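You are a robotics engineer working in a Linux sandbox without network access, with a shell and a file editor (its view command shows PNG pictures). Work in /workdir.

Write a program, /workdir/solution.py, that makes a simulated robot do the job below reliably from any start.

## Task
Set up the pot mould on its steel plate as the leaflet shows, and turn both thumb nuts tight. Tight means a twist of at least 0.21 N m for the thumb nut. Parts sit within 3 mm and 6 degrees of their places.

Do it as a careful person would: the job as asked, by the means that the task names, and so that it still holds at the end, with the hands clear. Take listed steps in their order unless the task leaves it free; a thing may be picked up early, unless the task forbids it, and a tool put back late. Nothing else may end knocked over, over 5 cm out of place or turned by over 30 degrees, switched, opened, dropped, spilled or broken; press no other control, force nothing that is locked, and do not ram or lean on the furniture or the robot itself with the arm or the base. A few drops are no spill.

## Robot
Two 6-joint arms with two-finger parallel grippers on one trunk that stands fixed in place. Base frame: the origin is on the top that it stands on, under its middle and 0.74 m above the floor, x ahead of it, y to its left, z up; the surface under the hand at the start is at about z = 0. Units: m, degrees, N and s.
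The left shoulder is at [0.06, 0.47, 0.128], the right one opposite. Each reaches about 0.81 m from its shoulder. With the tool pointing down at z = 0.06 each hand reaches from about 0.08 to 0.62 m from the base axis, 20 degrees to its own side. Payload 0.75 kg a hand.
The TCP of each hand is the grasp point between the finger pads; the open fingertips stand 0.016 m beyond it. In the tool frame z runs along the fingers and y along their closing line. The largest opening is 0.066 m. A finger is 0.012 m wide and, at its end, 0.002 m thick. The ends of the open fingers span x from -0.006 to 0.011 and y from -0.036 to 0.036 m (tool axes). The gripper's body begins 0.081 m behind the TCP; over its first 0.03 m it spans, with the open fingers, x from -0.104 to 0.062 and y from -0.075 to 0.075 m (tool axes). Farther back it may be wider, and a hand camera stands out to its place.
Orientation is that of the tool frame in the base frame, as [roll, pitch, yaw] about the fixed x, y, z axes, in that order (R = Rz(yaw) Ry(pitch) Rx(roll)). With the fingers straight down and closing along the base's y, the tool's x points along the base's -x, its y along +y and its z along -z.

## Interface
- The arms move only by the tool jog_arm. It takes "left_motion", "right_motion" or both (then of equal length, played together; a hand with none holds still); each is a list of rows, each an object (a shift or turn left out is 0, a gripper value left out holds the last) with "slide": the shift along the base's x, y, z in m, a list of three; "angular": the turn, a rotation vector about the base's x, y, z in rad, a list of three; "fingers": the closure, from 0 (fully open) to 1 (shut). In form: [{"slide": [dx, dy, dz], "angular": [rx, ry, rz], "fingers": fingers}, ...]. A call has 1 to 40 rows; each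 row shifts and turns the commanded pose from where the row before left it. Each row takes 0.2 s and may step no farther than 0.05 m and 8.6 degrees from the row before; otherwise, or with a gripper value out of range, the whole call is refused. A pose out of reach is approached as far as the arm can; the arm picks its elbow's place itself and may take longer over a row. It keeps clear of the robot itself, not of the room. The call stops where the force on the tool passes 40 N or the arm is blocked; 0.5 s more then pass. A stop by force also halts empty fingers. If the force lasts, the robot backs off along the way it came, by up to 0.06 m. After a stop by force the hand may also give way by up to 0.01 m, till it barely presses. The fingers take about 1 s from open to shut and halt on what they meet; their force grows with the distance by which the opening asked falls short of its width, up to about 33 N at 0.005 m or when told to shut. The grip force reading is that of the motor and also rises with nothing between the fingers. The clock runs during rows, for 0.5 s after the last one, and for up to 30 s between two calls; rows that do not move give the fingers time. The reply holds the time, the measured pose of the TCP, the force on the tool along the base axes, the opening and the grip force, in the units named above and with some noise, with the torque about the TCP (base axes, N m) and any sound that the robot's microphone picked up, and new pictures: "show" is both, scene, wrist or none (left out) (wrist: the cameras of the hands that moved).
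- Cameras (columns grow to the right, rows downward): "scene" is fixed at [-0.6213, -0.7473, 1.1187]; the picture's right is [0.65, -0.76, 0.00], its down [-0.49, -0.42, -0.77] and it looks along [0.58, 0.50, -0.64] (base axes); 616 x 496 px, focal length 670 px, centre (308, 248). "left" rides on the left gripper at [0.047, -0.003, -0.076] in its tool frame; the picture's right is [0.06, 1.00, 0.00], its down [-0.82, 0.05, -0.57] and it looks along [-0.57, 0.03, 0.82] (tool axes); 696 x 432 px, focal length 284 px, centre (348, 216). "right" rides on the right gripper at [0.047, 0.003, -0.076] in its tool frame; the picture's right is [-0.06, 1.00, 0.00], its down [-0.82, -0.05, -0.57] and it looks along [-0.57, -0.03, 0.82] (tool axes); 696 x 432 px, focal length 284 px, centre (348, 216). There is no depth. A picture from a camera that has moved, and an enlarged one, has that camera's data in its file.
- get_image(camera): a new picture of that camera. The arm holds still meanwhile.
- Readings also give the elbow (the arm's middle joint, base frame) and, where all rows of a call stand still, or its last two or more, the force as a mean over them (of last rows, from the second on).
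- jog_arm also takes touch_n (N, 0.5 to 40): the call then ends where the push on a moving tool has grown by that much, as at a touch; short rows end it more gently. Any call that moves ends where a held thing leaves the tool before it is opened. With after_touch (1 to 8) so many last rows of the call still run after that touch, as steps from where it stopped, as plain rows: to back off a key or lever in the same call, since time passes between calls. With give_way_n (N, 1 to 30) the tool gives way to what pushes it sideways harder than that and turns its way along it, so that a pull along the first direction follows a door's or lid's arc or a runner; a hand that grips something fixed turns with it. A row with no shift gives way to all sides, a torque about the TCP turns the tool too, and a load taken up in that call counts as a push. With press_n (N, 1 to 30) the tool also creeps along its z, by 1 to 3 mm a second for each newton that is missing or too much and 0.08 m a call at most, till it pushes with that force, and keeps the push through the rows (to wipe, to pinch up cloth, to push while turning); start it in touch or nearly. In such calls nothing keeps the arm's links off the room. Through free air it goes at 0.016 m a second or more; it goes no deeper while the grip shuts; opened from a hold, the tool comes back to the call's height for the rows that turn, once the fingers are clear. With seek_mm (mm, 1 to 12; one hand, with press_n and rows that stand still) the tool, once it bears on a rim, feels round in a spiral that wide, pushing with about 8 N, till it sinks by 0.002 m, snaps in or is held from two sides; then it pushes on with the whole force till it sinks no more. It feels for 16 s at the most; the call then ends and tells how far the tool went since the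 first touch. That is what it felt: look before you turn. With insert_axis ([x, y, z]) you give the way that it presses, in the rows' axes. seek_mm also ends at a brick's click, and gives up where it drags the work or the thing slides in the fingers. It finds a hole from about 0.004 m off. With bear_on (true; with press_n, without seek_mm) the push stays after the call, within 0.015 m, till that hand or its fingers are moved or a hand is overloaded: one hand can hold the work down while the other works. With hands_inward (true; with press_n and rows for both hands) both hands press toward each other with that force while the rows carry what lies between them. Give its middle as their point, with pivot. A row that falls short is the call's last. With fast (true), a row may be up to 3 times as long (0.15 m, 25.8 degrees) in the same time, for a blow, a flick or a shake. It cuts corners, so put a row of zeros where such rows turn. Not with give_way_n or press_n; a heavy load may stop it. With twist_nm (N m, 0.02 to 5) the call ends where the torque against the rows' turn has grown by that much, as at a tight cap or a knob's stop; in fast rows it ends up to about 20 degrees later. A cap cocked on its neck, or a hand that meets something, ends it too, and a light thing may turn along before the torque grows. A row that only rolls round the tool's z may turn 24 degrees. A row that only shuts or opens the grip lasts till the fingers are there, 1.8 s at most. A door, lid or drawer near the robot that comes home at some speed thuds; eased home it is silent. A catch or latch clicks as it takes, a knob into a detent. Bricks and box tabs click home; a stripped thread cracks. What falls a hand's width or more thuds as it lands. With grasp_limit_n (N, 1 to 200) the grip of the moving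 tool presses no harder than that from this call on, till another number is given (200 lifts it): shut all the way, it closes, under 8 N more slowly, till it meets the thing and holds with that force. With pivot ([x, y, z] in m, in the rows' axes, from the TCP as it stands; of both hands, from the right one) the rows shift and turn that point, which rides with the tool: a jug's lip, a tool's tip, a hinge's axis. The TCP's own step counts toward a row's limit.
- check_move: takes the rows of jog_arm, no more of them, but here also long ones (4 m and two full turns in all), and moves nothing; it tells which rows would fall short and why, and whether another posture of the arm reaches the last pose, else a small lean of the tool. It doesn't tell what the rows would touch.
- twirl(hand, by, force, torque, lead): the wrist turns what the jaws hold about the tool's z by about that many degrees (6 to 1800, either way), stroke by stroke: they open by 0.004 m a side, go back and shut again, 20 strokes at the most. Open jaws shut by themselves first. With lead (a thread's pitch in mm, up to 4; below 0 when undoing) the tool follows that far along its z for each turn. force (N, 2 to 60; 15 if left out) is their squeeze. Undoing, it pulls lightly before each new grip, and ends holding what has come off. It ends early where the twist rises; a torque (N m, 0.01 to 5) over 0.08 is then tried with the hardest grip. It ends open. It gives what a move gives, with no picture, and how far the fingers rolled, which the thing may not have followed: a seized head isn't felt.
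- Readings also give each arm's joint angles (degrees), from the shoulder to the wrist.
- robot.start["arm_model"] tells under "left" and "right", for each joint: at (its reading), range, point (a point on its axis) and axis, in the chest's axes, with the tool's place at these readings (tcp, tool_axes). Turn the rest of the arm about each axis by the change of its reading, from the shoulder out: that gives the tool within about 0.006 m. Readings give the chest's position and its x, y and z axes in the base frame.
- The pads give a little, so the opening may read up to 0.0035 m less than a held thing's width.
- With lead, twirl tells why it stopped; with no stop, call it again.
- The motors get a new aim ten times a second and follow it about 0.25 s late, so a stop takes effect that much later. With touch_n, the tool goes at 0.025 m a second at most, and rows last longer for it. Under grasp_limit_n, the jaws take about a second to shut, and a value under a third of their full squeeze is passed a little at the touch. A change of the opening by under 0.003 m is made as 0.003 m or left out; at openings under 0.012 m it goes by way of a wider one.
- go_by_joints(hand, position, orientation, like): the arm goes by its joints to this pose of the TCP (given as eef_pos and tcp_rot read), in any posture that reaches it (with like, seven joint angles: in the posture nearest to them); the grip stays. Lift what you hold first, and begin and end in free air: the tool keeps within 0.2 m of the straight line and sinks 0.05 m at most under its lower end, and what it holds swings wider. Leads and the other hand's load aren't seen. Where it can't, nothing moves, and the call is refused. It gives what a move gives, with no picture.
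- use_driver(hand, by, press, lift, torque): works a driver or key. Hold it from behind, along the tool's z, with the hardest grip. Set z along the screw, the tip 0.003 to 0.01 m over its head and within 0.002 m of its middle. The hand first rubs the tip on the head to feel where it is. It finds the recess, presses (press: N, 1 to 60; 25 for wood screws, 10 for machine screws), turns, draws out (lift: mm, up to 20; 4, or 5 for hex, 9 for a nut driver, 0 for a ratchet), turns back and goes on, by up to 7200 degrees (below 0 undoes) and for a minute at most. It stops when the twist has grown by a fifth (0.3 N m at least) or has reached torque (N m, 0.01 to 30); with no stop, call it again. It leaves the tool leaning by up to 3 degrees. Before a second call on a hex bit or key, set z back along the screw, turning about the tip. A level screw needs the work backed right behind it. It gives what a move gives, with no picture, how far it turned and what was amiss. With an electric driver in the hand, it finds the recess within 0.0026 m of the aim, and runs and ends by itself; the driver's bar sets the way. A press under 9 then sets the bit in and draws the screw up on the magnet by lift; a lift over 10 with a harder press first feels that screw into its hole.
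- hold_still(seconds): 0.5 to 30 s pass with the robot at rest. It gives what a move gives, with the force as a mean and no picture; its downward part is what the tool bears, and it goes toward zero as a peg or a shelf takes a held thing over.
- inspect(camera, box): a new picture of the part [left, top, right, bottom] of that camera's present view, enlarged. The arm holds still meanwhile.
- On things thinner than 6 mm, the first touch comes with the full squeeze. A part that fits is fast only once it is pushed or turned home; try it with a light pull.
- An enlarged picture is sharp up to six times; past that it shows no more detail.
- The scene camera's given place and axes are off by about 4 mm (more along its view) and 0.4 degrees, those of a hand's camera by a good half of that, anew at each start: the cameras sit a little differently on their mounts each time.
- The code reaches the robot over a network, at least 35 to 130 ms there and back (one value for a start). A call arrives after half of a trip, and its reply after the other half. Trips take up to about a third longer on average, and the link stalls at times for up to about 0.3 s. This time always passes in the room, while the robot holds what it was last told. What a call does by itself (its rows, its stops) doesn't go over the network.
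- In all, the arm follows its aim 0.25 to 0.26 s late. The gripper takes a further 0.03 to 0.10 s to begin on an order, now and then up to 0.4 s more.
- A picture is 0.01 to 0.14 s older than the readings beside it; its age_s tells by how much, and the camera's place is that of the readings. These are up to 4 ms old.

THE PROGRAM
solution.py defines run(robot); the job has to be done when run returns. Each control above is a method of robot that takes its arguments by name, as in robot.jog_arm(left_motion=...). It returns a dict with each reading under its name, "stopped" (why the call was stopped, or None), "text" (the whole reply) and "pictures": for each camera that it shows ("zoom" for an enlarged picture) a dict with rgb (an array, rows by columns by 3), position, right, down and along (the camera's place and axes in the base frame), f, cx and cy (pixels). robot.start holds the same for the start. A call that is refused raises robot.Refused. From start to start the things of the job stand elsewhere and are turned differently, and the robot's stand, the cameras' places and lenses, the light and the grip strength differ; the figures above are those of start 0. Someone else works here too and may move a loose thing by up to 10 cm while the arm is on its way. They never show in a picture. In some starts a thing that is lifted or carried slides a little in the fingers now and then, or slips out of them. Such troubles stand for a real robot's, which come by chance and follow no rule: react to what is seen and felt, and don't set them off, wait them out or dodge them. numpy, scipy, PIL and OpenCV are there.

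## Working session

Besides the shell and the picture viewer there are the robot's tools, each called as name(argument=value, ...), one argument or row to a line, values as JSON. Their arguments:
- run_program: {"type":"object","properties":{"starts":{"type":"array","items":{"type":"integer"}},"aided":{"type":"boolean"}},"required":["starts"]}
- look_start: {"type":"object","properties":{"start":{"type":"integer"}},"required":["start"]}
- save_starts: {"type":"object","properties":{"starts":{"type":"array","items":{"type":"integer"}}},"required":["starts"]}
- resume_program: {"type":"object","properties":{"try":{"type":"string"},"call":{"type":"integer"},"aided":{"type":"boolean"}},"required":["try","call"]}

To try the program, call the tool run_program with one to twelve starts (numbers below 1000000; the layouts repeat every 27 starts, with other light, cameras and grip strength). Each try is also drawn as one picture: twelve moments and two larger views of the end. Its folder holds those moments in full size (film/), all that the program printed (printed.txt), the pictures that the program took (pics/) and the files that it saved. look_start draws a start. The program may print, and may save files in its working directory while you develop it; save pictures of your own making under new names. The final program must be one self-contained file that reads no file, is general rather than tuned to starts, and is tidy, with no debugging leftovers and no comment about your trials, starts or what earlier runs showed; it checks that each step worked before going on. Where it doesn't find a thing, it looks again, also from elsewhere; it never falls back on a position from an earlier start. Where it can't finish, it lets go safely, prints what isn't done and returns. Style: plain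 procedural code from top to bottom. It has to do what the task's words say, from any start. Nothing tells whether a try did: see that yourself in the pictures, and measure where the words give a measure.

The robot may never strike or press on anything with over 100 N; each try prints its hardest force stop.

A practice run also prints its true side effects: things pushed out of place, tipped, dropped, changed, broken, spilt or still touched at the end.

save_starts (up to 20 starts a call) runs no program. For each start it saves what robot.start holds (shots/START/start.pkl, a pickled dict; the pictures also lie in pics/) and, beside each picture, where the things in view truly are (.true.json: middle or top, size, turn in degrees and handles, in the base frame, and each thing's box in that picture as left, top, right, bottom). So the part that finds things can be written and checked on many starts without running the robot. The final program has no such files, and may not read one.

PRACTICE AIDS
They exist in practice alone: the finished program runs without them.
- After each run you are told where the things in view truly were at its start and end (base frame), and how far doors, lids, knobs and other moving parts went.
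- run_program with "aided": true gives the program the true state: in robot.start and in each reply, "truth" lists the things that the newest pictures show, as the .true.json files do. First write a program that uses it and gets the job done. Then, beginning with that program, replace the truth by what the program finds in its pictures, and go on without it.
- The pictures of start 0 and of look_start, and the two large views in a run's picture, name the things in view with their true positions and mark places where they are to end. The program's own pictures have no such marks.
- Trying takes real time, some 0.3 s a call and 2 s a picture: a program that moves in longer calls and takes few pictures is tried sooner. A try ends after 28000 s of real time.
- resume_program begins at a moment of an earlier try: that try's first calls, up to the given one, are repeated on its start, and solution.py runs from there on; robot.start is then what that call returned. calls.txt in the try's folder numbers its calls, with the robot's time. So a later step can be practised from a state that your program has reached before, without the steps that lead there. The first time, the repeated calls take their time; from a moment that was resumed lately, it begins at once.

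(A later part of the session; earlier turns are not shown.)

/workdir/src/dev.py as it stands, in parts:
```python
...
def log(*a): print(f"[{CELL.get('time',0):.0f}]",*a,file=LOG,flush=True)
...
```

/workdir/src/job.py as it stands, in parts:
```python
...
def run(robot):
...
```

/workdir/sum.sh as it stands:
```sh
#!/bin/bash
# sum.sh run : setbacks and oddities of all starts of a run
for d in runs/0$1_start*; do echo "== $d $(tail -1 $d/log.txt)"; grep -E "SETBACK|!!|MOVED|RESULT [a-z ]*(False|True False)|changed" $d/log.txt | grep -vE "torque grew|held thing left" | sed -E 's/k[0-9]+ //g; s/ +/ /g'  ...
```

```bash
cd /workdir; cat > tw.py <<'E'
import glob,re,sys
import numpy as np
for d in sorted(glob.glob(f'runs/0{sys.argv[1]}_start*')):
    seq=[];tilt=None;run=[]
    out=[]
    for l in open(d+'/log.txt'):
        if 'PLAN tighten' in l: tilt=l.split()[-3]; seq=[]; run=[]
        m=re.search(r'twist (\d+) (\S+) (\S+)',l)
        if m: seq.append((float(m[2]),float(m[3])))
        m=re.search(r'stroke \d+ \d+ False (\S+)',l)
        if m: run.append(float(m[1]))
        if 'RESULT tighten' in l:
            out.append(f"t{tilt} r{np.median(run+[.1]):.2f} n{len(seq)} "+' '.join(f"{int(round(t*100))}" for t,w in seq[-9:])+f" w+{(seq[-1][1]-seq[0][1])*1e3:.1f}")
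    print(d[-4:],' | '.join(out))
E
python3 tw.py 61; ./sum.sh 61; for s in 182 209 201; do echo == $s; awk '/PLAN tighten/{n++} n==2' runs/061_start$s/log.txt | grep -E "twist|RESULT|stroke|nut at" | sed -E 's/k[0-9]+ //g; s/ +/ /g' | tail -32 | awk '{printf "%s %s %s %s %s; ", substr($2,1,2),$3,$4,$5,($2=="stroke"?$6:"")}'; echo; done
```

```text
t158 t0 r0.09 n7 21 31 33 35 42 45 53 w+0.0 | t0 r0.09 n6 22 24 30 36 43 44 w+0.0
t159 t0 r0.09 n8 23 26 26 38 38 41 49 53 w+0.0 | t0 r0.10 n7 21 25 34 37 42 43 48 w+0.0
t160 t0 r0.10 n8 19 28 34 34 37 40 51 50 w+0.4 | t0 r0.03 n6 30 28 39 35 43 52 w+0.0
t161 t0 r0.08 n8 28 27 28 36 39 38 49 47 w+0.4 | t0 r0.07 n8 31 33 33 38 42 40 45 48 w+0.4
t162 t0 r0.09 n6 26 28 33 40 44 44 w+0.0 | t0 r0.09 n8 20 27 34 31 34 39 50 49 w+0.0
t182 t0 r0.08 n5 26 41 35 46 46 w+0.3 | t36 r0.06 n35 17 25 22 28 30 30 43 36 37 w+0.6
t201 t0 r0.10 n7 24 25 33 40 41 47 50 w+0.0 | t28 r0.00 n11 47 46 42 42 51 56 59 62 70 w+0.8
t209 t0 r0.08 n7 21 27 33 39 39 52 47 w+0.0 | t36 r0.12 n28 -14 -10 1 24 34 28 42 46 49 w+0.8
== runs/061_start158 [1603] END real 1316 cpu 210
== runs/061_start159 [1830] END real 1476 cpu 242
[300] changed -0.0 -0.4 -1.4 / -5.3 0.0 -0.0 True
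[316] changed -0.0 -0.5 -1.3 / -5.3 -0.0 0.0 True
[449] RESULT end wall True False 0.2 4.2 -0.0 / -0.0 0.0 0.7 
[534] SETBACK the collar has slipped out of the fingers
== runs/061_start160 [1709] END real 1395 cpu 212
== runs/061_start161 [1998] END real 1544 cpu 236
[623] changed 0.4 -1.5 5.0 / 5.3 0.4 -0.2 True
[636] changed 0.2 -1.6 5.0 / 5.5 0.3 -0.2 True
== runs/061_start162 [1806] END real 1427 cpu 213
== runs/061_start182 [3226] END real 2157 cpu 293
[1965] !! right 11 ['stopped in row 11 (right hand): the force on the tool passed its limit at 40 N (the readings are from after t
== runs/061_start201 [2192] END real 1716 cpu 285
== runs/061_start209 [3010] END real 2098 cpu 292
== 182
st 226 181 False 0.09; nu at 87.2 159 ; st 226 181 False 0.11; nu at 87.0 159 ; st 226 181 False 0.1; nu at 86.8 159 ; st 226 181 False 0.07; nu at 86.7 159 ; st 226 182 False 0.17; nu at 86.5 159 ; st 227 181 False 0.03; nu at 86.4 159 ; st 226 181 False 0.06; nu at 86.2 159 ; st 226 181 False 0.04; nu at 86.1 159 ; st 226 188 True -0.15; nu at 86.0 166 ; tw 231 0.12 0.0288 ; tw 229 0.15 0.0288 ; tw 227 0.13 0.0288 ; tw 225 0.17 0.0288 ; tw 223 0.25 0.0288 ; tw 221 0.22 0.0288 ; tw 219 0.28 0.0288 ; tw 217 0.3 0.0288 ; tw 215 0.3 0.0288 ; tw 213 0.43 0.0288 ; tw 211 0.36 0.0291 ; tw 209 0.37 0.0294 ; nu at 86.0 -167 ; RE tighten 107.8 0.1 ; 
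== 209
tw 232 -0.03 0.0286 ; tw 230 0.03 0.0286 ; tw 228 -0.0 0.0286 ; tw 226 -0.03 0.0286 ; tw 224 -0.09 0.0286 ; tw 222 -0.11 0.0286 ; tw 220 -0.09 0.0286 ; tw 218 -0.08 0.0286 ; tw 216 -0.05 0.0286 ; tw 214 -0.29 0.0286 ; tw 212 -0.16 0.0286 ; tw 210 -0.13 0.0286 ; tw 208 -0.13 0.0286 ; tw 206 -0.13 0.0286 ; tw 204 -0.1 0.0286 ; tw 202 -0.13 0.0286 ; tw 200 -0.13 0.0286 ; tw 198 -0.1 0.0286 ; tw 196 -0.14 0.0286 ; tw 194 -0.1 0.0288 ; tw 192 0.01 0.0288 ; tw 190 0.24 0.0288 ; tw 188 0.34 0.029 ; nu at 85.9 171 ; st 238 237 True -0.09; nu at 85.9 -144 ; tw 236 0.28 0.0288 ; tw 234 0.42 0.0288 ; tw 232 0.46 0.029 ; tw 230 0.49 0.0294 ; nu at 85.9 -145 ; RE tighten 107.9 0.2 ; 
== 201
nu at 88.7 144 ; st 257 166 False 0.1; nu at 88.4 144 ; st 257 166 False -0.06; nu at 88.0 144 ; st 256 165 False -0.03; nu at 87.7 143 ; st 256 166 False -0.03; nu at 87.4 143 ; st 256 166 False 0.0; nu at 87.1 144 ; st 256 165 False -0.06; nu at 86.8 143 ; st 256 166 False 0.06; nu at 86.5 144 ; st 257 166 False 0.0; nu at 86.1 144 ; st 256 227 True -0.22; nu at 86.0 -155 ; tw 271 0.26 0.0286 ; tw 269 0.41 0.0286 ; tw 267 0.47 0.0287 ; tw 265 0.46 0.0287 ; tw 263 0.42 0.0287 ; tw 261 0.42 0.0289 ; tw 259 0.51 0.0289 ; tw 257 0.56 0.0289 ; tw 255 0.59 0.0289 ; tw 253 0.62 0.029 ; tw 251 0.7 0.0294 ; nu at 85.9 -125 ; RE tighten -108.2 0.5 ; 
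```

run_program(
  starts=[163,165,166,167,168,169,170,171],
)

```text
start 163: the program ran to its end; ended at 1905 s after 922 calls; force stops 0; side effects: none; picture: runs/062_start163/film.png
truly, at the start (base frame, m): mould plate middle [0.39, -0.051, 0.051], turned 94.0 degrees; mould core middle [0.098, -0.195, 0.023], turned 113.0 degrees; long wall middle [0.232, 0.206, 0.031], turned 95.0 degrees; end wall middle [0.338, 0.337, 0.031], turned -120.0 degrees; long wall middle [0.216, 0.018, 0.031], turned -95.0 degrees; end wall middle [0.29, 0.199, 0.031], turned -99.0 degrees; collar middle [0.401, -0.305, 0.006], turned -3.0 degrees; clamp bar middle [0.162, 0.054, 0.007], turned 95.0 degrees; drain pin middle [0.448, 0.183, 0.03], turned 77.0 degrees; drain pin middle [0.177, 0.292, 0.03], turned 164.0 degrees; thumb nut middle [0.316, 0.426, 0.009], turned 34.0 degrees; thumb nut middle [0.243, -0.193, 0.009], turned 52.0 degrees; pin holder middle [0.418, 0.305, 0.011], turned -90.0 degrees; leaflet middle [0.594, 0.25, 0.133], turned -90.0 degrees
truly, at the end (base frame, m): mould plate middle [0.39, -0.05, 0.051], turned 94.0 degrees; mould core middle [0.39, -0.05, 0.033], turned 94.0 degrees; long wall middle [0.438, -0.047, 0.041], turned 94.0 degrees; end wall middle [0.386, 0.016, 0.041], turned -176.0 degrees; long wall middle [0.342, -0.053, 0.041], turned -86.0 degrees; end wall middle [0.394, -0.116, 0.041], turned -176.0 degrees; collar middle [0.39, -0.05, 0.046], turned 94.0 degrees; clamp bar middle [0.391, -0.05, 0.079], turned 94.0 degrees; drain pin middle [0.389, -0.024, 0.074], turned 68.0 degrees; drain pin middle [0.392, -0.076, 0.074], turned -86.0 degrees; thumb nut middle [0.384, 0.057, 0.095],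 turned -37.0 degrees; thumb nut middle [0.397, -0.158, 0.095], turned 24.0 degrees; pin holder middle [0.418, 0.305, 0.011], turned -90.0 degrees; leaflet middle [0.594, 0.25, 0.133], turned -90.0 degrees
The mould is set up and both nuts are tight.

start 165: the program ran to its end; ended at 1670 s after 796 calls; force stops 0; side effects: none; picture: runs/062_start165/film.png
truly, at the start (base frame, m): mould plate middle [0.275, 0.006, 0.051], turned -86.0 degrees; mould core middle [0.074, -0.18, 0.023], turned 0.0 degrees; long wall middle [0.408, 0.211, 0.031], turned 85.0 degrees; end wall middle [0.167, 0.278, 0.031], turned -111.0 degrees; long wall middle [0.109, 0.214, 0.031], turned -99.0 degrees; end wall middle [0.306, 0.223, 0.031], turned -103.0 degrees; collar middle [0.321, -0.247, 0.006], turned -179.0 degrees; clamp bar middle [0.131, -0.006, 0.007], turned -79.0 degrees; drain pin middle [0.226, 0.279, 0.03], turned -133.0 degrees; drain pin middle [0.189, 0.192, 0.03], turned 173.0 degrees; thumb nut middle [0.441, -0.027, 0.009], turned 12.0 degrees; thumb nut middle [0.356, 0.262, 0.009], turned 75.0 degrees; leaflet middle [0.547, 0.297, 0.133], turned -89.0 degrees; pin holder middle [0.368, 0.355, 0.011], turned -90.0 degrees
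truly, at the end (base frame, m): mould plate middle [0.275, 0.006, 0.051], turned -86.0 degrees; mould core middle [0.275, 0.006, 0.033], turned -86.0 degrees; long wall middle [0.323, 0.009, 0.041], turned 94.0 degrees; end wall middle [0.279, -0.06, 0.041], turned -177.0 degrees; long wall middle [0.227, 0.003, 0.041], turned -86.0 degrees; end wall middle [0.27, 0.072, 0.041], turned -177.0 degrees; collar middle [0.275, 0.006, 0.046], turned 94.0 degrees; clamp bar middle [0.275, 0.005, 0.079], turned -86.0 degrees; drain pin middle [0.276, -0.02, 0.074], turned -94.0 degrees; drain pin middle [0.273, 0.032, 0.074], turned 179.0 degrees; thumb nut middle [0.282, -0.102, 0.095], turned -21.0 degrees; thumb nut middle [0.268, 0.114, 0.095], turned 25.0 degrees; pin holder middle [0.368, 0.355, 0.011], turned -90.0 degrees; leaflet middle [0.547, 0.297, 0.133], turned -89.0 degrees
The mould is set up and both nuts are tight.

start 166: the program ran to its end; ended at 1843 s after 893 calls; force stops 0; side effects: none; picture: runs/062_start166/film.png
truly, at the start (base frame, m): mould plate middle [0.288, 0.0, 0.051], turned -90.0 degrees; mould core middle [0.102, -0.18, 0.023], turned -29.0 degrees; long wall middle [0.104, 0.218, 0.031], turned -8.0 degrees; end wall middle [0.202, 0.352, 0.031], turned -89.0 degrees; long wall middle [0.316, 0.332, 0.031], turned 90.0 degrees; end wall middle [0.282, 0.229, 0.031], turned -90.0 degrees; collar middle [0.332, -0.293, 0.006], turned -20.0 degrees; clamp bar middle [0.127, 0.044, 0.007], turned 90.0 degrees; drain pin middle [0.521, 0.051, 0.03], turned -82.0 degrees; drain pin middle [0.366, 0.254, 0.03], turned 51.0 degrees; thumb nut middle [0.443, 0.053, 0.009], turned 76.0 degrees; thumb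 nut middle [0.395, 0.181, 0.009], turned -176.0 degrees; leaflet middle [0.547, 0.304, 0.133], turned -89.0 degrees; pin holder middle [0.368, 0.355, 0.011], turned -90.0 degrees
truly, at the end (base frame, m): mould plate middle [0.288, 0.0, 0.051], turned -90.0 degrees; mould core middle [0.288, 0.0, 0.033], turned -90.0 degrees; long wall middle [0.24, 0.0, 0.041], turned -90.0 degrees; end wall middle [0.288, -0.067, 0.041], turned -180.0 degrees; long wall middle [0.336, 0.0, 0.041], turned 90.0 degrees; end wall middle [0.288, 0.066, 0.041], turned 0.0 degrees; collar middle [0.288, 0.0, 0.046], turned 90.0 degrees; clamp bar middle [0.288, 0.001, 0.079], turned 90.0 degrees; drain pin middle [0.288, -0.025, 0.074], turned -56.0 degrees; drain pin middle [0.288, 0.026, 0.074], turned 37.0 degrees; thumb nut middle [0.288, -0.108, 0.095], turned 66.0 degrees; thumb nut middle [0.288, 0.108, 0.095], turned 155.0 degrees; pin holder middle [0.368, 0.355, 0.011], turned -90.0 degrees; leaflet middle [0.547, 0.304, 0.133], turned -89.0 degrees
Setback: the end wall has slipped out of the fingers
The mould is set up and both nuts are tight.

start 167: the program ran to its end; ended at 1786 s after 859 calls; force stops 0; side effects: none; picture: runs/062_start167/film.png
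truly, at the start (base frame, m): mould plate middle [0.366, -0.086, 0.051], turned -79.0 degrees; mould core middle [0.175, -0.252, 0.023], turned 80.0 degrees; long wall middle [0.069, 0.177, 0.031], turned -100.0 degrees; end wall middle [0.235, 0.285, 0.031], turned -107.0 degrees; long wall middle [0.162, 0.214, 0.031], turned -78.0 degrees; end wall middle [0.348, 0.136, 0.031], turned -69.0 degrees; collar middle [0.459, -0.399, 0.006], turned 106.0 degrees; clamp bar middle [0.158, -0.041, 0.007], turned -112.0 degrees; drain pin middle [0.403, 0.422, 0.03], turned -44.0 degrees; drain pin middle [0.386, 0.364, 0.03], turned 97.0 degrees; thumb nut middle [0.437, 0.158, 0.009], turned -103.0 degrees; thumb nut middle [0.227, 0.142, 0.009], turned -102.0 degrees; pin holder middle [0.418, 0.305, 0.011], turned -90.0 degrees; leaflet middle [0.594, 0.25, 0.133], turned -90.0 degrees
truly, at the end (base frame, m): mould plate middle [0.366, -0.085, 0.051], turned -79.0 degrees; mould core middle [0.367, -0.085, 0.033], turned 101.0 degrees; long wall middle [0.32, -0.094, 0.041], turned -79.0 degrees; end wall middle [0.354, -0.02, 0.041], turned -169.0 degrees; long wall middle [0.413, -0.076, 0.041], turned 101.0 degrees; end wall middle [0.379, -0.149, 0.041], turned -169.0 degrees; collar middle [0.368, -0.085, 0.046], turned 101.0 degrees; clamp bar middle [0.367, -0.084, 0.079], turned -79.0 degrees; drain pin middle [0.371, -0.11, 0.074], turned -110.0 degrees; drain pin middle [0.362, -0.059, 0.074], turned 72.0 degrees; thumb nut middle [0.346, 0.021, 0.095], turned -149.0 degrees; thumb nut middle [0.387, -0.191, 0.095], turned -148.0 degrees; pin holder middle [0.418, 0.305, 0.011], turned -90.0 degrees; leaflet middle [0.594, 0.25, 0.133], turned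 -90.0 degrees
The mould is set up and both nuts are tight.

start 168: the program ran to its end; ended at 1766 s after 872 calls; force stops 0; side effects: none; picture: runs/062_start168/film.png
truly, at the start (base frame, m): mould plate middle [0.327, -0.029, 0.051], turned -92.0 degrees; mould core middle [0.522, -0.107, 0.023], turned 130.0 degrees; long wall middle [0.129, 0.272, 0.031], turned -6.0 degrees; end wall middle [0.318, 0.278, 0.031], turned -81.0 degrees; long wall middle [0.143, 0.158, 0.031], turned -125.0 degrees; end wall middle [0.311, 0.165, 0.031], turned -97.0 degrees; collar middle [0.41, -0.305, 0.006], turned 133.0 degrees; clamp bar middle [0.201, -0.061, 0.007], turned -95.0 degrees; drain pin middle [0.417, 0.205, 0.03], turned 148.0 degrees; drain pin middle [0.353, 0.171, 0.03], turned 81.0 degrees; thumb nut middle [0.265, 0.386, 0.009], turned 5.0 degrees; thumb nut middle [0.419, 0.154, 0.009], turned 64.0 degrees; pin holder middle [0.418, 0.305, 0.011], turned -90.0 degrees; leaflet middle [0.591, 0.244, 0.133], turned -91.0 degrees
truly, at the end (base frame, m): mould plate middle [0.327, -0.029, 0.051], turned -92.0 degrees; mould core middle [0.327, -0.029, 0.033], turned 88.0 degrees; long wall middle [0.375, -0.031, 0.041], turned 88.0 degrees; end wall middle [0.329, 0.036, 0.041], turned -2.0 degrees; long wall middle [0.279, -0.028, 0.041], turned -92.0 degrees; end wall middle [0.324, -0.096, 0.041], turned 178.0 degrees; collar middle [0.327, -0.03, 0.046], turned 88.0 degrees; clamp bar middle [0.327, -0.028, 0.079], turned -93.0 degrees; drain pin middle [0.326, -0.055, 0.074], turned 129.0 degrees; drain pin middle [0.329, -0.003, 0.074], turned 57.0 degrees; thumb nut middle [0.323, -0.137, 0.095], turned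 -41.0 degrees; thumb nut middle [0.331, 0.079, 0.095], turned 19.0 degrees; pin holder middle [0.418, 0.305, 0.011], turned -90.0 degrees; leaflet middle [0.591, 0.244, 0.133], turned -91.0 degrees
The mould is set up and both nuts are tight.

start 169: the program ran to its end; ended at 1800 s after 848 calls; force stops 0; side effects: none; picture: runs/062_start169/film.png
truly, at the start (base frame, m): mould plate middle [0.326, -0.064, 0.051], turned -83.0 degrees; mould core middle [0.21, -0.37, 0.023], turned 111.0 degrees; long wall middle [0.133, 0.242, 0.031], turned -76.0 degrees; end wall middle [0.324, 0.332, 0.031], turned -92.0 degrees; long wall middle [0.269, 0.238, 0.031], turned 73.0 degrees; end wall middle [0.337, 0.195, 0.031], turned -79.0 degrees; collar middle [0.48, -0.358, 0.006], turned -121.0 degrees; clamp bar middle [0.151, -0.1, 0.007], turned 86.0 degrees; drain pin middle [0.364, 0.395, 0.03], turned 125.0 degrees; drain pin middle [0.396, 0.124, 0.03], turned -21.0 degrees; thumb nut middle [0.466, -0.052, 0.009], turned 98.0 degrees; thumb nut middle [0.262, 0.124, 0.009], turned -79.0 degrees; pin holder middle [0.418, 0.305, 0.011], turned -90.0 degrees; leaflet middle [0.597, 0.236, 0.133], turned -90.0 degrees
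truly, at the end (base frame, m): mould plate middle [0.326, -0.063, 0.051], turned -83.0 degrees; mould core middle [0.327, -0.064, 0.033], turned 96.0 degrees; long wall middle [0.374, -0.058, 0.041], turned 97.0 degrees; end wall middle [0.319, 0.003, 0.041], turned -173.0 degrees; long wall middle [0.279, -0.069, 0.041], turned -83.0 degrees; end wall middle [0.333, -0.129, 0.041], turned -173.0 degrees; collar middle [0.326, -0.064, 0.046], turned -83.0 degrees; clamp bar middle [0.327, -0.064, 0.079], turned 97.0 degrees; drain pin middle [0.324, -0.038, 0.074], turned 71.0 degrees; drain pin middle [0.33, -0.09, 0.074], turned -23.0 degrees; thumb nut middle [0.339, -0.171, 0.095], turned 72.0 degrees; thumb nut middle [0.314, 0.044, 0.095], turned -108.0 degrees; pin holder middle [0.418, 0.305, 0.011], turned -90.0 degrees; leaflet middle [0.597, 0.236, 0.133], turned -90.0 degrees
The mould is set up and both nuts are tight.

start 170: the program ran to its end; ended at 2059 s after 962 calls; force stops 0; side effects: none; picture: runs/062_start170/film.png
truly, at the start (base frame, m): mould plate middle [0.331, -0.088, 0.051], turned -83.0 degrees; mould core middle [0.154, -0.255, 0.023], turned -47.0 degrees; long wall middle [0.149, 0.228, 0.031], turned 53.0 degrees; end wall middle [0.367, 0.167, 0.031], turned -73.0 degrees; long wall middle [0.269, 0.226, 0.031], turned 84.0 degrees; end wall middle [0.325, 0.131, 0.031], turned -90.0 degrees; collar middle [0.419, -0.357, 0.006], turned -3.0 degrees; clamp bar middle [0.146, -0.02, 0.007], turned -101.0 degrees; drain pin middle [0.357, 0.413, 0.03], turned -37.0 degrees; drain pin middle [0.467, 0.174, 0.03], turned 168.0 degrees; thumb nut middle [0.43, 0.113, 0.009], turned 158.0 degrees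; thumb nut middle [0.491, -0.114, 0.009], turned 98.0 degrees; pin holder middle [0.418, 0.305, 0.011], turned -90.0 degrees; leaflet middle [0.594, 0.25, 0.133], turned -90.0 degrees
truly, at the end (base frame, m): mould plate middle [0.331, -0.088, 0.051], turned -83.0 degrees; mould core middle [0.331, -0.089, 0.033], turned -83.0 degrees; long wall middle [0.283, -0.093, 0.041], turned -83.0 degrees; end wall middle [0.323, -0.022, 0.041], turned -174.0 degrees; long wall middle [0.378, -0.082, 0.041], turned 97.0 degrees; end wall middle [0.338, -0.154, 0.041], turned -174.0 degrees; collar middle [0.33, -0.088, 0.046], turned -83.0 degrees; clamp bar middle [0.33, -0.089, 0.079], turned -83.0 degrees; drain pin middle [0.334, -0.115, 0.074], turned -111.0 degrees; drain pin middle [0.327, -0.063, 0.074], turned 137.0 degrees; thumb nut middle [0.318, 0.019, 0.095], turned 116.0 degrees; thumb nut middle [0.343, -0.195, 0.095], turned 53.0 degrees; pin holder middle [0.418, 0.305, 0.011], turned -90.0 degrees; leaflet middle [0.594, 0.25, 0.133], turned -90.0 degrees
Setback: the core has slipped out of the fingers
Setback: the bar has slipped out of the fingers
The mould is set up and both nuts are tight.

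start 171: the program ran to its end; ended at 1582 s after 759 calls; force stops 0; side effects: none; picture: runs/062_start171/film.png
truly, at the start (base frame, m): mould plate middle [0.297, -0.001, 0.051], turned -90.0 degrees; mould core middle [0.02, -0.18, 0.023], turned 13.0 degrees; long wall middle [-0.005, 0.171, 0.031], turned 149.0 degrees; end wall middle [0.315, 0.28, 0.031], turned -78.0 degrees; long wall middle [0.214, 0.261, 0.031], turned -69.0 degrees; end wall middle [0.272, 0.224, 0.031], turned -92.0 degrees; collar middle [0.359, -0.27, 0.006], turned 16.0 degrees; clamp bar middle [0.157, 0.048, 0.007], turned 89.0 degrees; drain pin middle [0.365, 0.18, 0.03], turned -49.0 degrees; drain pin middle [0.135, 0.249, 0.03], turned -136.0 degrees; thumb nut middle [0.248, 0.437, 0.009], turned 42.0 degrees; thumb nut middle [0.452, -0.121, 0.009], turned -42.0 degrees; leaflet middle [0.51, 0.311, 0.133], turned -92.0 degrees; pin holder middle [0.368, 0.355, 0.011], turned -90.0 degrees
truly, at the end (base frame, m): mould plate middle [0.297, 0.0, 0.051], turned -90.0 degrees; mould core middle [0.297, 0.0, 0.033], turned -90.0 degrees; long wall middle [0.345, 0.0, 0.041], turned 90.0 degrees; end wall middle [0.297, 0.066, 0.041], turned 0.0 degrees; long wall middle [0.25, 0.0, 0.041], turned -90.0 degrees; end wall middle [0.297, -0.066, 0.041], turned -180.0 degrees; collar middle [0.298, -0.001, 0.046], turned 90.0 degrees; clamp bar middle [0.297, 0.0, 0.079], turned 90.0 degrees; drain pin middle [0.298, 0.026, 0.074], turned -80.0 degrees; drain pin middle [0.297, -0.025, 0.074], turned 115.0 degrees; thumb nut middle [0.298, 0.108, 0.095], turned -24.0 degrees; thumb nut middle [0.297, -0.108, 0.095], turned -69.0 degrees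; leaflet middle [0.51, 0.311, 0.133], turned -92.0 degrees; pin holder middle [0.368, 0.355, 0.011], turned -90.0 degrees
The mould is set up and both nuts are tight.
```

```bash
cd /workdir; python3 tw.py 62; ./sum.sh 62; df -h . | tail -1
```

```text
t163 t0 r0.08 n7 27 30 26 34 38 45 51 w+0.0 | t0 r0.08 n9 21 23 25 29 36 42 41 46 51 w+0.1
t165 t0 r0.13 n7 19 24 33 30 34 46 47 w+0.0 | t0 r0.08 n6 32 32 35 40 43 47 w+0.0
t166 t0 r0.10 n8 23 25 33 34 42 39 46 48 w+0.4 | t0 r0.10 n8 24 30 29 36 38 39 43 45 w+0.4
t167 t0 r0.08 n6 30 31 35 39 43 46 w+0.0 | t0 r0.10 n6 27 33 34 37 44 47 w+0.0
t168 t0 r0.10 n8 15 26 25 33 32 35 42 44 w+0.2 | t0 r0.11 n12 10 21 30 23 37 45 35 51 53 w+0.2
t169 t0 r0.10 n8 21 29 36 35 33 42 45 40 w+0.6 | t0 r0.10 n8 30 25 36 41 43 30 50 55 w+0.4
t170 t0 r0.08 n7 28 35 38 34 40 46 51 w+0.0 | t0 r0.09 n11 13 20 24 27 25 35 34 50 46 w+0.0
t171 t0 r0.06 n8 20 27 26 31 40 39 50 47 w+0.2 | t0 r0.06 n6 28 27 35 37 45 45 w+0.0
== runs/062_start163 [1905] END real 1458 cpu 246
[536] changed 0.3 0.2 -2.1 / -0.5 6.4 0.3 True
[557] changed 0.3 0.3 -2.1 / -0.5 6.6 0.2 True
[562] changed 0.4 0.3 -2.0 / -0.5 6.8 0.3 True
== runs/062_start165 [1670] END real 1273 cpu 203
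== runs/062_start166 [1843] END real 1392 cpu 220
[422] SETBACK the end wall has slipped out of the fingers
== runs/062_start167 [1786] END real 1427 cpu 246
[387] changed -1.9 0.2 10.4 / 1.1 -6.7 -0.7 True
[392] changed -2.0 0.3 10.4 / 1.1 -6.8 -0.7 True
[488] changed 4.9 0.9 10.1 / -0.5 2.8 0.4 True
[503] changed 5.4 0.9 9.9 / -0.6 3.5 0.5 True
== runs/062_start168 [1766] END real 1380 cpu 219
== runs/062_start169 [1800] END real 1425 cpu 238
== runs/062_start170 [2059] END real 1504 cpu 253
[134] SETBACK the core has slipped out of the fingers
[727] SETBACK the bar has slipped out of the fingers
== runs/062_start171 [1582] END real 1224 cpu 188
/dev/vda        252G   35G   47G  43% /
```

run_program(
  starts=[172,173,175,176,177,178,179,180],
)

```text
start 172: the program ran to its end; ended at 1979 s after 931 calls; force stops 0; side effects: none; picture: runs/063_start172/film.png
truly, at the start (base frame, m): mould plate middle [0.343, -0.048, 0.051], turned -78.0 degrees; mould core middle [0.125, -0.183, 0.023], turned -1.0 degrees; long wall middle [0.217, 0.275, 0.031], turned -92.0 degrees; end wall middle [0.297, 0.309, 0.031], turned -96.0 degrees; long wall middle [0.124, 0.139, 0.031], turned -4.0 degrees; end wall middle [0.447, 0.16, 0.031], turned -88.0 degrees; collar middle [0.414, -0.339, 0.006], turned 104.0 degrees; clamp bar middle [0.208, -0.05, 0.007], turned -90.0 degrees; drain pin middle [0.355, 0.441, 0.03], turned 163.0 degrees; drain pin middle [0.115, 0.259, 0.03], turned 125.0 degrees; thumb nut middle [0.321, 0.192, 0.009], turned 69.0 degrees; thumb nut middle [0.515, 0.005, 0.009], turned 82.0 degrees; pin holder middle [0.418, 0.305, 0.011], turned -90.0 degrees; leaflet middle [0.594, 0.25, 0.133], turned -90.0 degrees
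truly, at the end (base frame, m): mould plate middle [0.343, -0.048, 0.051], turned -78.0 degrees; mould core middle [0.343, -0.048, 0.033], turned -78.0 degrees; long wall middle [0.39, -0.038, 0.041], turned 102.0 degrees; end wall middle [0.33, 0.017, 0.041], turned -168.0 degrees; long wall middle [0.296, -0.057, 0.041], turned -78.0 degrees; end wall middle [0.357, -0.113, 0.041], turned -168.0 degrees; collar middle [0.343, -0.048, 0.046], turned 102.0 degrees; clamp bar middle [0.344, -0.048, 0.079], turned -78.0 degrees; drain pin middle [0.338, -0.022, 0.074], turned 105.0 degrees; drain pin middle [0.349, -0.073, 0.074], turned 46.0 degrees; thumb nut middle [0.321, 0.058, 0.095], turned 17.0 degrees; thumb nut middle [0.365, -0.154, 0.095], turned 32.0 degrees; pin holder middle [0.418, 0.305, 0.011], turned -90.0 degrees; leaflet middle [0.594, 0.25, 0.133], turned -90.0 degrees
Setback: the long wall has slid too far in the fingers
The mould is set up and both nuts are tight.

start 173: the program ran to its end; ended at 1902 s after 901 calls; force stops 0; side effects: none; picture: runs/063_start173/film.png
truly, at the start (base frame, m): mould plate middle [0.277, 0.006, 0.051], turned -92.0 degrees; mould core middle [0.021, -0.242, 0.023], turned 112.0 degrees; long wall middle [0.049, 0.252, 0.031], turned 159.0 degrees; end wall middle [0.267, 0.332, 0.031], turned -105.0 degrees; long wall middle [0.193, 0.291, 0.031], turned -87.0 degrees; end wall middle [0.395, 0.103, 0.031], turned -87.0 degrees; collar middle [0.437, -0.304, 0.006], turned -173.0 degrees; clamp bar middle [0.146, -0.018, 0.007], turned -97.0 degrees; drain pin middle [0.264, 0.2, 0.03], turned 138.0 degrees; drain pin middle [0.443, -0.039, 0.03], turned 81.0 degrees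; thumb nut middle [0.373, 0.206, 0.009], turned -10.0 degrees; thumb nut middle [0.494, -0.067, 0.009], turned -25.0 degrees; leaflet middle [0.541, 0.234, 0.133], turned -90.0 degrees; pin holder middle [0.368, 0.355, 0.011], turned -90.0 degrees
truly, at the end (base frame, m): mould plate middle [0.277, 0.006, 0.051], turned -92.0 degrees; mould core middle [0.277, 0.007, 0.033], turned 88.0 degrees; long wall middle [0.229, 0.009, 0.041], turned -92.0 degrees; end wall middle [0.279, 0.072, 0.041], turned 178.0 degrees; long wall middle [0.324, 0.005, 0.041], turned 87.0 degrees; end wall middle [0.274, -0.059, 0.041], turned -2.0 degrees; collar middle [0.276, 0.007, 0.046], turned -93.0 degrees; clamp bar middle [0.278, 0.007, 0.079], turned -92.0 degrees; drain pin middle [0.278, 0.033, 0.074], turned 132.0 degrees; drain pin middle [0.276, -0.019, 0.074], turned 84.0 degrees; thumb nut middle [0.281, 0.114, 0.095], turned -73.0 degrees; thumb nut middle [0.273, -0.101, 0.095], turned 20.0 degrees; pin holder middle [0.368, 0.355, 0.011], turned -90.0 degrees; leaflet middle [0.541, 0.234, 0.133], turned -90.0 degrees
Setback: the collar has slid too far in the fingers
The mould is set up and both nuts are tight.

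start 175: the program ran to its end; ended at 1906 s after 893 calls; force stops 0; side effects: none; picture: runs/063_start175/film.png
truly, at the start (base frame, m): mould plate middle [0.329, -0.051, 0.051], turned -92.0 degrees; mould core middle [0.012, -0.244, 0.023], turned -85.0 degrees; long wall middle [0.123, 0.24, 0.031], turned -45.0 degrees; end wall middle [0.303, 0.297, 0.031], turned -106.0 degrees; long wall middle [0.208, 0.227, 0.031], turned -91.0 degrees; end wall middle [0.269, 0.151, 0.031], turned -85.0 degrees; collar middle [0.321, -0.33, 0.006], turned 111.0 degrees; clamp bar middle [0.177, -0.053, 0.007], turned -99.0 degrees; drain pin middle [0.274, 0.391, 0.03], turned -106.0 degrees; drain pin middle [0.414, 0.181, 0.03], turned -48.0 degrees; thumb nut middle [0.38, 0.122, 0.009], turned 98.0 degrees; thumb nut middle [0.489, -0.068, 0.009], turned -110.0 degrees; pin holder middle [0.368, 0.305, 0.011], turned -90.0 degrees; leaflet middle [0.546, 0.307, 0.133], turned -90.0 degrees
truly, at the end (base frame, m): mould plate middle [0.329, -0.051, 0.051], turned -92.0 degrees; mould core middle [0.329, -0.051, 0.033], turned -91.0 degrees; long wall middle [0.377, -0.052, 0.041], turned 88.0 degrees; end wall middle [0.326, -0.117, 0.041], turned 178.0 degrees; long wall middle [0.281, -0.05, 0.041], turned -92.0 degrees; end wall middle [0.33, 0.015, 0.041], turned -2.0 degrees; collar middle [0.329, -0.051, 0.046], turned 88.0 degrees; clamp bar middle [0.329, -0.051, 0.079], turned -92.0 degrees; drain pin middle [0.329, -0.077, 0.074], turned -140.0 degrees; drain pin middle [0.33, -0.025, 0.074], turned -69.0 degrees; thumb nut middle [0.331, 0.057, 0.095], turned 65.0 degrees; thumb nut middle [0.326, -0.159, 0.095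], turned -117.0 degrees; pin holder middle [0.368, 0.305, 0.011], turned -90.0 degrees; leaflet middle [0.546, 0.307, 0.133], turned -90.0 degrees
Setback: no hand can bring the long wall to its seat
The mould is set up and both nuts are tight.

start 176: the program ran to its end; ended at 2221 s after 964 calls; force stops 0; side effects: none; picture: runs/063_start176/film.png
truly, at the start (base frame, m): mould plate middle [0.411, -0.045, 0.051], turned -85.0 degrees; mould core middle [0.14, -0.093, 0.023], turned 131.0 degrees; long wall middle [0.084, 0.102, 0.031], turned 12.0 degrees; end wall middle [0.324, 0.241, 0.031], turned -124.0 degrees; long wall middle [0.229, 0.325, 0.031], turned -4.0 degrees; end wall middle [0.398, 0.162, 0.031], turned -124.0 degrees; collar middle [0.582, -0.301, 0.006], turned 98.0 degrees; clamp bar middle [0.283, -0.003, 0.007], turned -87.0 degrees; drain pin middle [0.127, 0.242, 0.03], turned 48.0 degrees; drain pin middle [0.228, 0.379, 0.03], turned -178.0 degrees; thumb nut middle [0.21, 0.43, 0.009], turned -130.0 degrees; pin holder middle [0.468, 0.355, 0.011], turned -90.0 degrees
truly, at the end (base frame, m): mould plate middle [0.411, -0.045, 0.051], turned -85.0 degrees; mould core middle [0.411, -0.045, 0.033], turned 95.0 degrees; long wall middle [0.363, -0.05, 0.041], turned -85.0 degrees; end wall middle [0.417, -0.111, 0.041], turned -175.0 degrees; long wall middle [0.459, -0.041, 0.041], turned 95.0 degrees; end wall middle [0.405, 0.021, 0.041], turned -175.0 degrees; collar middle [0.411, -0.046, 0.046], turned 95.0 degrees; clamp bar middle [0.411, -0.045, 0.079], turned -85.0 degrees; drain pin middle [0.414, -0.071, 0.074], turned -35.0 degrees; drain pin middle [0.409, -0.019, 0.074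], turned -141.0 degrees; thumb nut middle [0.421, -0.152, 0.095], turned 116.0 degrees; thumb nut middle [0.402, 0.063, 0.095], turned 24.0 degrees; pin holder middle [0.468, 0.355, 0.011], turned -90.0 degrees; leaflet middle [0.64, 0.336, 0.133], turned -91.0 degrees
Setback: no hand can bring the long wall to its seat
Setback: no hand can bring the long wall to its seat
The mould is set up and both nuts are tight.

start 177: the program ran to its end; ended at 1845 s after 876 calls; force stops 0; side effects: none; picture: runs/063_start177/film.png
truly, at the start (base frame, m): mould plate middle [0.355, -0.059, 0.051], turned -75.0 degrees; mould core middle [0.105, -0.152, 0.023], turned -122.0 degrees; long wall middle [0.216, 0.22, 0.031], turned -90.0 degrees; end wall middle [0.334, 0.278, 0.031], turned -114.0 degrees; long wall middle [0.125, 0.194, 0.031], turned -109.0 degrees; end wall middle [0.362, 0.161, 0.031], turned -107.0 degrees; collar middle [0.445, -0.363, 0.006], turned -16.0 degrees; clamp bar middle [0.213, -0.1, 0.007], turned -89.0 degrees; drain pin middle [0.281, 0.254, 0.03], turned -69.0 degrees; drain pin middle [0.262, 0.37, 0.03], turned 150.0 degrees; thumb nut middle [0.276, 0.171, 0.009], turned -140.0 degrees; thumb nut middle [0.328, 0.425, 0.009], turned 113.0 degrees; pin holder middle [0.418, 0.305, 0.011], turned -90.0 degrees; leaflet middle [0.597, 0.209, 0.133], turned -91.0 degrees
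truly, at the end (base frame, m): mould plate middle [0.355, -0.059, 0.051], turned -75.0 degrees; mould core middle [0.356, -0.058, 0.033], turned -75.0 degrees; long wall middle [0.309, -0.071, 0.041], turned -75.0 degrees; end wall middle [0.338, 0.005, 0.041], turned -165.0 degrees; long wall middle [0.402, -0.046, 0.041], turned 105.0 degrees; end wall middle [0.372, -0.122, 0.041], turned -165.0 degrees; collar middle [0.356, -0.059, 0.046], turned -75.0 degrees; clamp bar middle [0.355, -0.058, 0.079], turned -75.0 degrees; drain pin middle [0.349, -0.033, 0.074], turned -84.0 degrees; drain pin middle [0.362, -0.083, 0.074], turned 161.0 degrees; thumb nut middle [0.384, -0.163, 0.095], turned 154.0 degrees; thumb nut middle [0.327, 0.045, 0.095], turned 37.0 degrees; pin holder middle [0.418, 0.305, 0.011], turned -90.0 degrees; leaflet middle [0.597, 0.209, 0.133], turned -91.0 degrees
The mould is set up and both nuts are tight.

start 178: the program ran to its end; ended at 1977 s after 962 calls; force stops 0; side effects: none; picture: runs/063_start178/film.png
truly, at the start (base frame, m): mould plate middle [0.182, -0.065, 0.051], turned -93.0 degrees; mould core middle [0.046, -0.282, 0.023], turned -90.0 degrees; long wall middle [-0.107, 0.24, 0.031], turned 110.0 degrees; end wall middle [0.084, 0.262, 0.031], turned -87.0 degrees; long wall middle [0.048, 0.192, 0.031], turned 94.0 degrees; end wall middle [0.229, 0.147, 0.031], turned -92.0 degrees; collar middle [0.296, -0.339, 0.006], turned 48.0 degrees; clamp bar middle [-0.128, -0.27, 0.007], turned 113.0 degrees; drain pin middle [0.002, 0.309, 0.03], turned 101.0 degrees; drain pin middle [0.168, 0.353, 0.03], turned 135.0 degrees; thumb nut middle [0.317, 0.051, 0.009], turned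 136.0 degrees; thumb nut middle [0.325, -0.054, 0.009], turned 51.0 degrees; leaflet middle [0.365, 0.309, 0.133], turned -94.0 degrees; pin holder middle [0.218, 0.305, 0.011], turned -90.0 degrees
truly, at the end (base frame, m): mould plate middle [0.182, -0.065, 0.051], turned -93.0 degrees; mould core middle [0.182, -0.065, 0.033], turned -93.0 degrees; long wall middle [0.23, -0.068, 0.041], turned 87.0 degrees; end wall middle [0.178, -0.132, 0.041], turned -3.0 degrees; long wall middle [0.134, -0.063, 0.041], turned -93.0 degrees; end wall middle [0.185, 0.0, 0.041], turned -3.0 degrees; collar middle [0.182, -0.066, 0.046], turned 87.0 degrees; clamp bar middle [0.182, -0.066, 0.079], turned 87.0 degrees; drain pin middle [0.181, -0.092, 0.074], turned -112.0 degrees; drain pin middle [0.184, -0.04, 0.074], turned 104.0 degrees; thumb nut middle [0.188, 0.043, 0.095], turned 106.0 degrees; thumb nut middle [0.175, -0.173, 0.095], turned 6.0 degrees; leaflet middle [0.365, 0.309, 0.133], turned -94.0 degrees; pin holder middle [0.218, 0.305, 0.011], turned -90.0 degrees
The mould is set up and both nuts are tight.

start 179: the program ran to its end; ended at 1772 s after 833 calls; force stops 0; side effects: none; picture: runs/063_start179/film.png
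truly, at the start (base frame, m): mould plate middle [0.243, -0.007, 0.051], turned 86.0 degrees; mould core middle [0.232, -0.244, 0.023], turned -116.0 degrees; long wall middle [0.048, 0.29, 0.031], turned 164.0 degrees; end wall middle [0.157, 0.247, 0.031], turned -105.0 degrees; long wall middle [0.241, 0.271, 0.031], turned -87.0 degrees; end wall middle [0.297, 0.263, 0.031], turned -113.0 degrees; collar middle [0.451, -0.287, 0.006], turned 54.0 degrees; clamp bar middle [0.035, -0.198, 0.007], turned -83.0 degrees; drain pin middle [0.359, 0.129, 0.03], turned -160.0 degrees; drain pin middle [0.372, 0.234, 0.03], turned 21.0 degrees; thumb nut middle [0.189, 0.412, 0.009], turned 164.0 degrees; thumb nut middle [0.484, 0.005, 0.009], turned -152.0 degrees; leaflet middle [0.54, 0.276, 0.133], turned -92.0 degrees; pin holder middle [0.368, 0.355, 0.011], turned -90.0 degrees
truly, at the end (base frame, m): mould plate middle [0.243, -0.007, 0.051], turned 86.0 degrees; mould core middle [0.243, -0.008, 0.033], turned -94.0 degrees; long wall middle [0.291, -0.01, 0.041], turned 86.0 degrees; end wall middle [0.239, -0.073, 0.041], turned 176.0 degrees; long wall middle [0.195, -0.004, 0.041], turned -94.0 degrees; end wall middle [0.248, 0.059, 0.041], turned 176.0 degrees; collar middle [0.243, -0.007, 0.046], turned 86.0 degrees; clamp bar middle [0.244, -0.008, 0.079], turned -94.0 degrees; drain pin middle [0.246, 0.018, 0.074], turned 177.0 degrees; drain pin middle [0.242, -0.034, 0.074], turned -23.0 degrees; thumb nut middle [0.25, 0.101, 0.095], turned 106.0 degrees; thumb nut middle [0.236, -0.115, 0.095], turned 129.0 degrees; pin holder middle [0.368, 0.355, 0.011], turned -90.0 degrees; leaflet middle [0.54, 0.276, 0.133], turned -92.0 degrees
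Setback: the end wall has slid too far in the fingers
The mould is set up and both nuts are tight.

start 180: the program ran to its end; ended at 1805 s after 871 calls; force stops 0; side effects: none; picture: runs/063_start180/film.png
truly, at the start (base frame, m): mould plate middle [0.338, -0.05, 0.051], turned -90.0 degrees; mould core middle [0.18, -0.232, 0.023], turned -17.0 degrees; long wall middle [0.249, 0.253, 0.031], turned 81.0 degrees; end wall middle [0.337, 0.297, 0.031], turned -94.0 degrees; long wall middle [0.225, 0.027, 0.031], turned 87.0 degrees; end wall middle [0.399, 0.154, 0.031], turned -65.0 degrees; collar middle [0.459, -0.332, 0.006], turned -18.0 degrees; clamp bar middle [0.164, 0.048, 0.007], turned -95.0 degrees; drain pin middle [0.464, 0.1, 0.03], turned 52.0 degrees; drain pin middle [0.343, 0.188, 0.03], turned 152.0 degrees; thumb nut middle [0.301, 0.379, 0.009], turned -90.0 degrees; thumb nut middle [0.524, -0.084, 0.009], turned 75.0 degrees; pin holder middle [0.418, 0.305, 0.011], turned -90.0 degrees; leaflet middle [0.598, 0.247, 0.133], turned -89.0 degrees
truly, at the end (base frame, m): mould plate middle [0.338, -0.05, 0.051], turned -90.0 degrees; mould core middle [0.338, -0.049, 0.033], turned -90.0 degrees; long wall middle [0.29, -0.049, 0.041], turned -90.0 degrees; end wall middle [0.338, -0.115, 0.041], turned 180.0 degrees; long wall middle [0.386, -0.049, 0.041], turned 90.0 degrees; end wall middle [0.338, 0.016, 0.041], turned 0.0 degrees; collar middle [0.338, -0.05, 0.046], turned 90.0 degrees; clamp bar middle [0.338, -0.05, 0.079], turned -90.0 degrees; drain pin middle [0.338, -0.024, 0.074], turned 26.0 degrees; drain pin middle [0.338, -0.076, 0.074], turned 148.0 degrees; thumb nut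 middle [0.338, 0.058, 0.095], turned -174.0 degrees; thumb nut middle [0.338, -0.158, 0.095], turned 66.0 degrees; pin holder middle [0.418, 0.305, 0.011], turned -90.0 degrees; leaflet middle [0.598, 0.247, 0.133], turned -89.0 degrees
Setback: the collar has slipped out of the fingers
The mould is set up and both nuts are tight.
```

```bash
cd /workdir; ./sum.sh 63
```

```text
== runs/063_start172 [1979] END real 1487 cpu 256
[323] changed -1.5 7.1 8.0 / 5.8 1.2 0.1 False
[323] SETBACK the long wall has slid too far in the fingers
[562] RESULT end wall True False -0.1 3.7 -0.0 / -0.0 0.0 -0.1 
== runs/063_start173 [1902] END real 1470 cpu 261
[138] changed 0.2 9.3 1.4 / 0.1 0.3 0.2 True
[147] changed 0.2 9.3 1.4 / 0.2 0.2 0.1 True
[489] RESULT collar True False 0.2 2.5 -1.2 / 2.4 -0.7 -0.2 
[546] changed -3.8 0.7 -3.2 / -1.9 -13.4 -0.3 False
[546] SETBACK the collar has slid too far in the fingers
[592] RESULT collar False False -0.1 3.8 0.3 / -1.1 -0.7 1.1 
== runs/063_start175 [1906] END real 1470 cpu 262
[184] SETBACK no hand can bring the long wall to its seat
== runs/063_start176 [2221] END real 1634 cpu 297
[179] SETBACK no hand can bring the long wall to its seat
[258] SETBACK no hand can bring the long wall to its seat
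[681] RESULT end wall True False -0.6 4.1 -0.0 / -0.0 0.0 -0.2 
== runs/063_start177 [1845] END real 1431 cpu 247
[898] changed -1.1 1.4 3.9 / -4.5 -3.7 0.1 True
[908] changed -1.2 1.3 3.8 / -4.2 -3.9 -0.2 True
[925] changed -1.2 1.3 3.8 / -4.3 -3.9 -0.1 True
== runs/063_start178 [1977] END real 1597 cpu 296
[966] changed -0.3 -0.5 -2.5 / -5.6 2.4 -0.1 True
[980] changed -0.4 -0.5 -2.3 / -5.5 2.4 -0.1 True
[996] changed -0.2 -0.2 -2.9 / -7.9 3.4 -0.0 True
[1010] changed -0.1 -0.2 -2.7 / -8.1 3.5 -0.0 True
[1027] changed 0.0 0.1 -3.0 / -8.9 4.2 0.0 True
[1036] changed 0.1 0.1 -2.9 / -8.9 4.2 0.0 True
== runs/063_start179 [1772] END real 1376 cpu 221
[138] changed -0.0 -1.6 12.1 / 1.5 0.2 0.1 True
[147] changed -0.0 -1.6 12.1 / 1.5 0.1 0.1 True
[384] changed 1.4 -0.1 8.4 / 0.2 2.9 0.1 False
[384] SETBACK the end wall has slid too far in the fingers
== runs/063_start180 [1805] END real 1386 cpu 243
[535] SETBACK the collar has slipped out of the fingers
```

```bash
cd /workdir && for s in 175 176; do echo == $s; grep -E "SURVEY|PLAN|SETBACK|RESULT|CLOSE|MOVED|CK" runs/063_start$s/log.txt | awk -F'[][]' '{t=$2+0} t<=400' | sed -E 's/k[0-9]+ //g; s/ +/ /g' | cut -c1-130; done
```

```text
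== 175
[63] CK 29
[96] SURVEY 3 collar 311.2 -332.1 0.0 / -0.0 0.0 110.3
[96] SURVEY 3 core 3.5 -241.4 -0.0 / -0.0 0.0 93.7
[96] SURVEY 3 end wall 308.0 295.8 0.0 / -0.0 0.0 -107.3
[96] SURVEY 3 end wall 271.7 150.3 -0.0 / 0.0 0.0 93.3
[96] SURVEY 3 bar 171.9 -51.0 -0.0 / 0.0 -0.0 -100.6
[96] SURVEY 3 holder 368.7 304.3 -0.0 / -0.0 -0.0 88.9
[96] SURVEY 3 long wall 206.2 229.9 0.0 / 0.0 -0.0 -91.8
[96] SURVEY 3 long wall 207.2 235.1 0.0 / -0.0 -0.0 88.3
[96] SURVEY 3 pin 276.9 391.2 -0.0 / 0.0 0.0 -57.1
[96] SURVEY 3 pin 414.2 176.4 -0.0 / -0.0 -0.0 170.9
[96] SURVEY 3 nut 485.2 -73.3 -0.0 / -0.0 -0.0 -160.2
[96] SURVEY 3 nut 378.8 119.4 -0.0 / 0.0 -0.0 141.4
[96] CK 43
[96] PLAN core right seated tilt 0 cost 0.1 grip [ 0. 0. 33.] [ 0.003 -0.241 -0. ] [ 0.324 -0.053 0.01 ] [0. 0. 1.]
[166] RESULT core True True -0.3 0.2 0.0 / -0.0 -0.0 -0.0 
[166] CK 81
[166] CK 81
[166] PLAN long wall left seated tilt 10 cost 13.8 grip [ 0. 0. 50.] [0.207 0.235 0. ] [ 0.278 -0.051 0.01 ] [-0. -0. 1.]
[184] CK 85
[184] SETBACK no hand can bring the long wall to its seat
[184] CK 85
[211] CK 87
[253] SURVEY 1 long wall 127.9 242.0 -0.0 / 0.0 0.0 -45.8
[253] SURVEY 1 long wall 205.9 227.6 0.0 / 0.0 -0.0 -91.6
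[253] CK 104
[253] PLAN long wall left seated tilt 28 cost 1.6 grip [ 0. 0. 50.] [ 0.128 0.242 -0. ] [ 0.371 -0.055 0.01 ] [0. 0. 1.]
[330] RESULT long wall True True -0.5 -0.5 0.0 / -0.0 -0.0 0.1 
[330] CK 144
[330] CK 144
[330] PLAN long wall left seated tilt 10 cost 0.3 grip [ 0. 0. 50.] [0.206 0.228 0. ] [ 0.278 -0.051 0.01 ] [-0. -0. 1.]
== 176
[66] CK 29
[99] SURVEY 3 collar 579.3 -295.9 -0.0 / -0.0 -0.0 98.6
[99] SURVEY 3 core 134.9 -91.6 -0.0 / 0.0 -0.0 132.0
[99] SURVEY 3 end wall 392.2 167.5 -0.0 / -0.0 -0.0 -123.9
[99] SURVEY 3 end wall 316.9 243.7 0.0 / -0.0 0.0 -123.2
[99] SURVEY 3 bar 277.2 1.6 -0.0 / -0.0 -0.0 94.0
[99] SURVEY 3 holder 459.6 361.2 -0.0 / -0.0 -0.0 90.6
[99] SURVEY 3 long wall 221.2 334.5 -0.0 / -0.0 0.0 177.0
[99] SURVEY 3 long wall 224.1 327.5 0.0 / 0.0 -0.0 -3.3
[99] SURVEY 3 pin 119.5 243.6 -0.0 / 0.0 -0.0 148.4
[99] SURVEY 3 pin 219.5 380.6 -0.0 / 0.0 -0.0 58.5
[99] SURVEY 3 nut 395.2 389.5 -0.0 / 0.0 0.0 -55.1
[99] SURVEY 3 nut 200.3 432.6 -0.0 / -0.0 0.0 -169.3
[99] CK 43
[99] PLAN core right seated tilt 10 cost 0.2 grip [ 0. 0. 33.] [ 0.135 -0.092 -0. ] [ 0.406 -0.041 0.01 ] [-0. 0. 1.]
[179] RESULT core True True 0.2 0.1 0.0 / -0.0 -0.0 0.1 
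[179] CK 82
[179] CK 82
[179] SETBACK no hand can bring the long wall to its seat
[179] CK 82
[214] CK 85
[258] SURVEY 1 long wall 218.8 328.1 -0.0 / 0.0 -0.0 -3.4
[258] SURVEY 1 long wall 218.7 332.6 0.0 / -0.0 0.0 176.9
[258] CK 102
[258] SETBACK no hand can bring the long wall to its seat
[258] CK 102
[291] CK 104
[337] SURVEY 1 long wall 218.7 327.7 -0.0 / 0.0 -0.0 -3.4
[337] SURVEY 1 long wall 77.1 106.4 -0.0 / -0.0 0.0 12.7
[337] CK 121
[337] PLAN long wall left seated tilt 20 cost 1.1 grip [ 0. 0. 50.] [ 0.077 0.106 -0. ] [ 0.36 -0.045 0.01 ] [ 0. -0. 1.]
```

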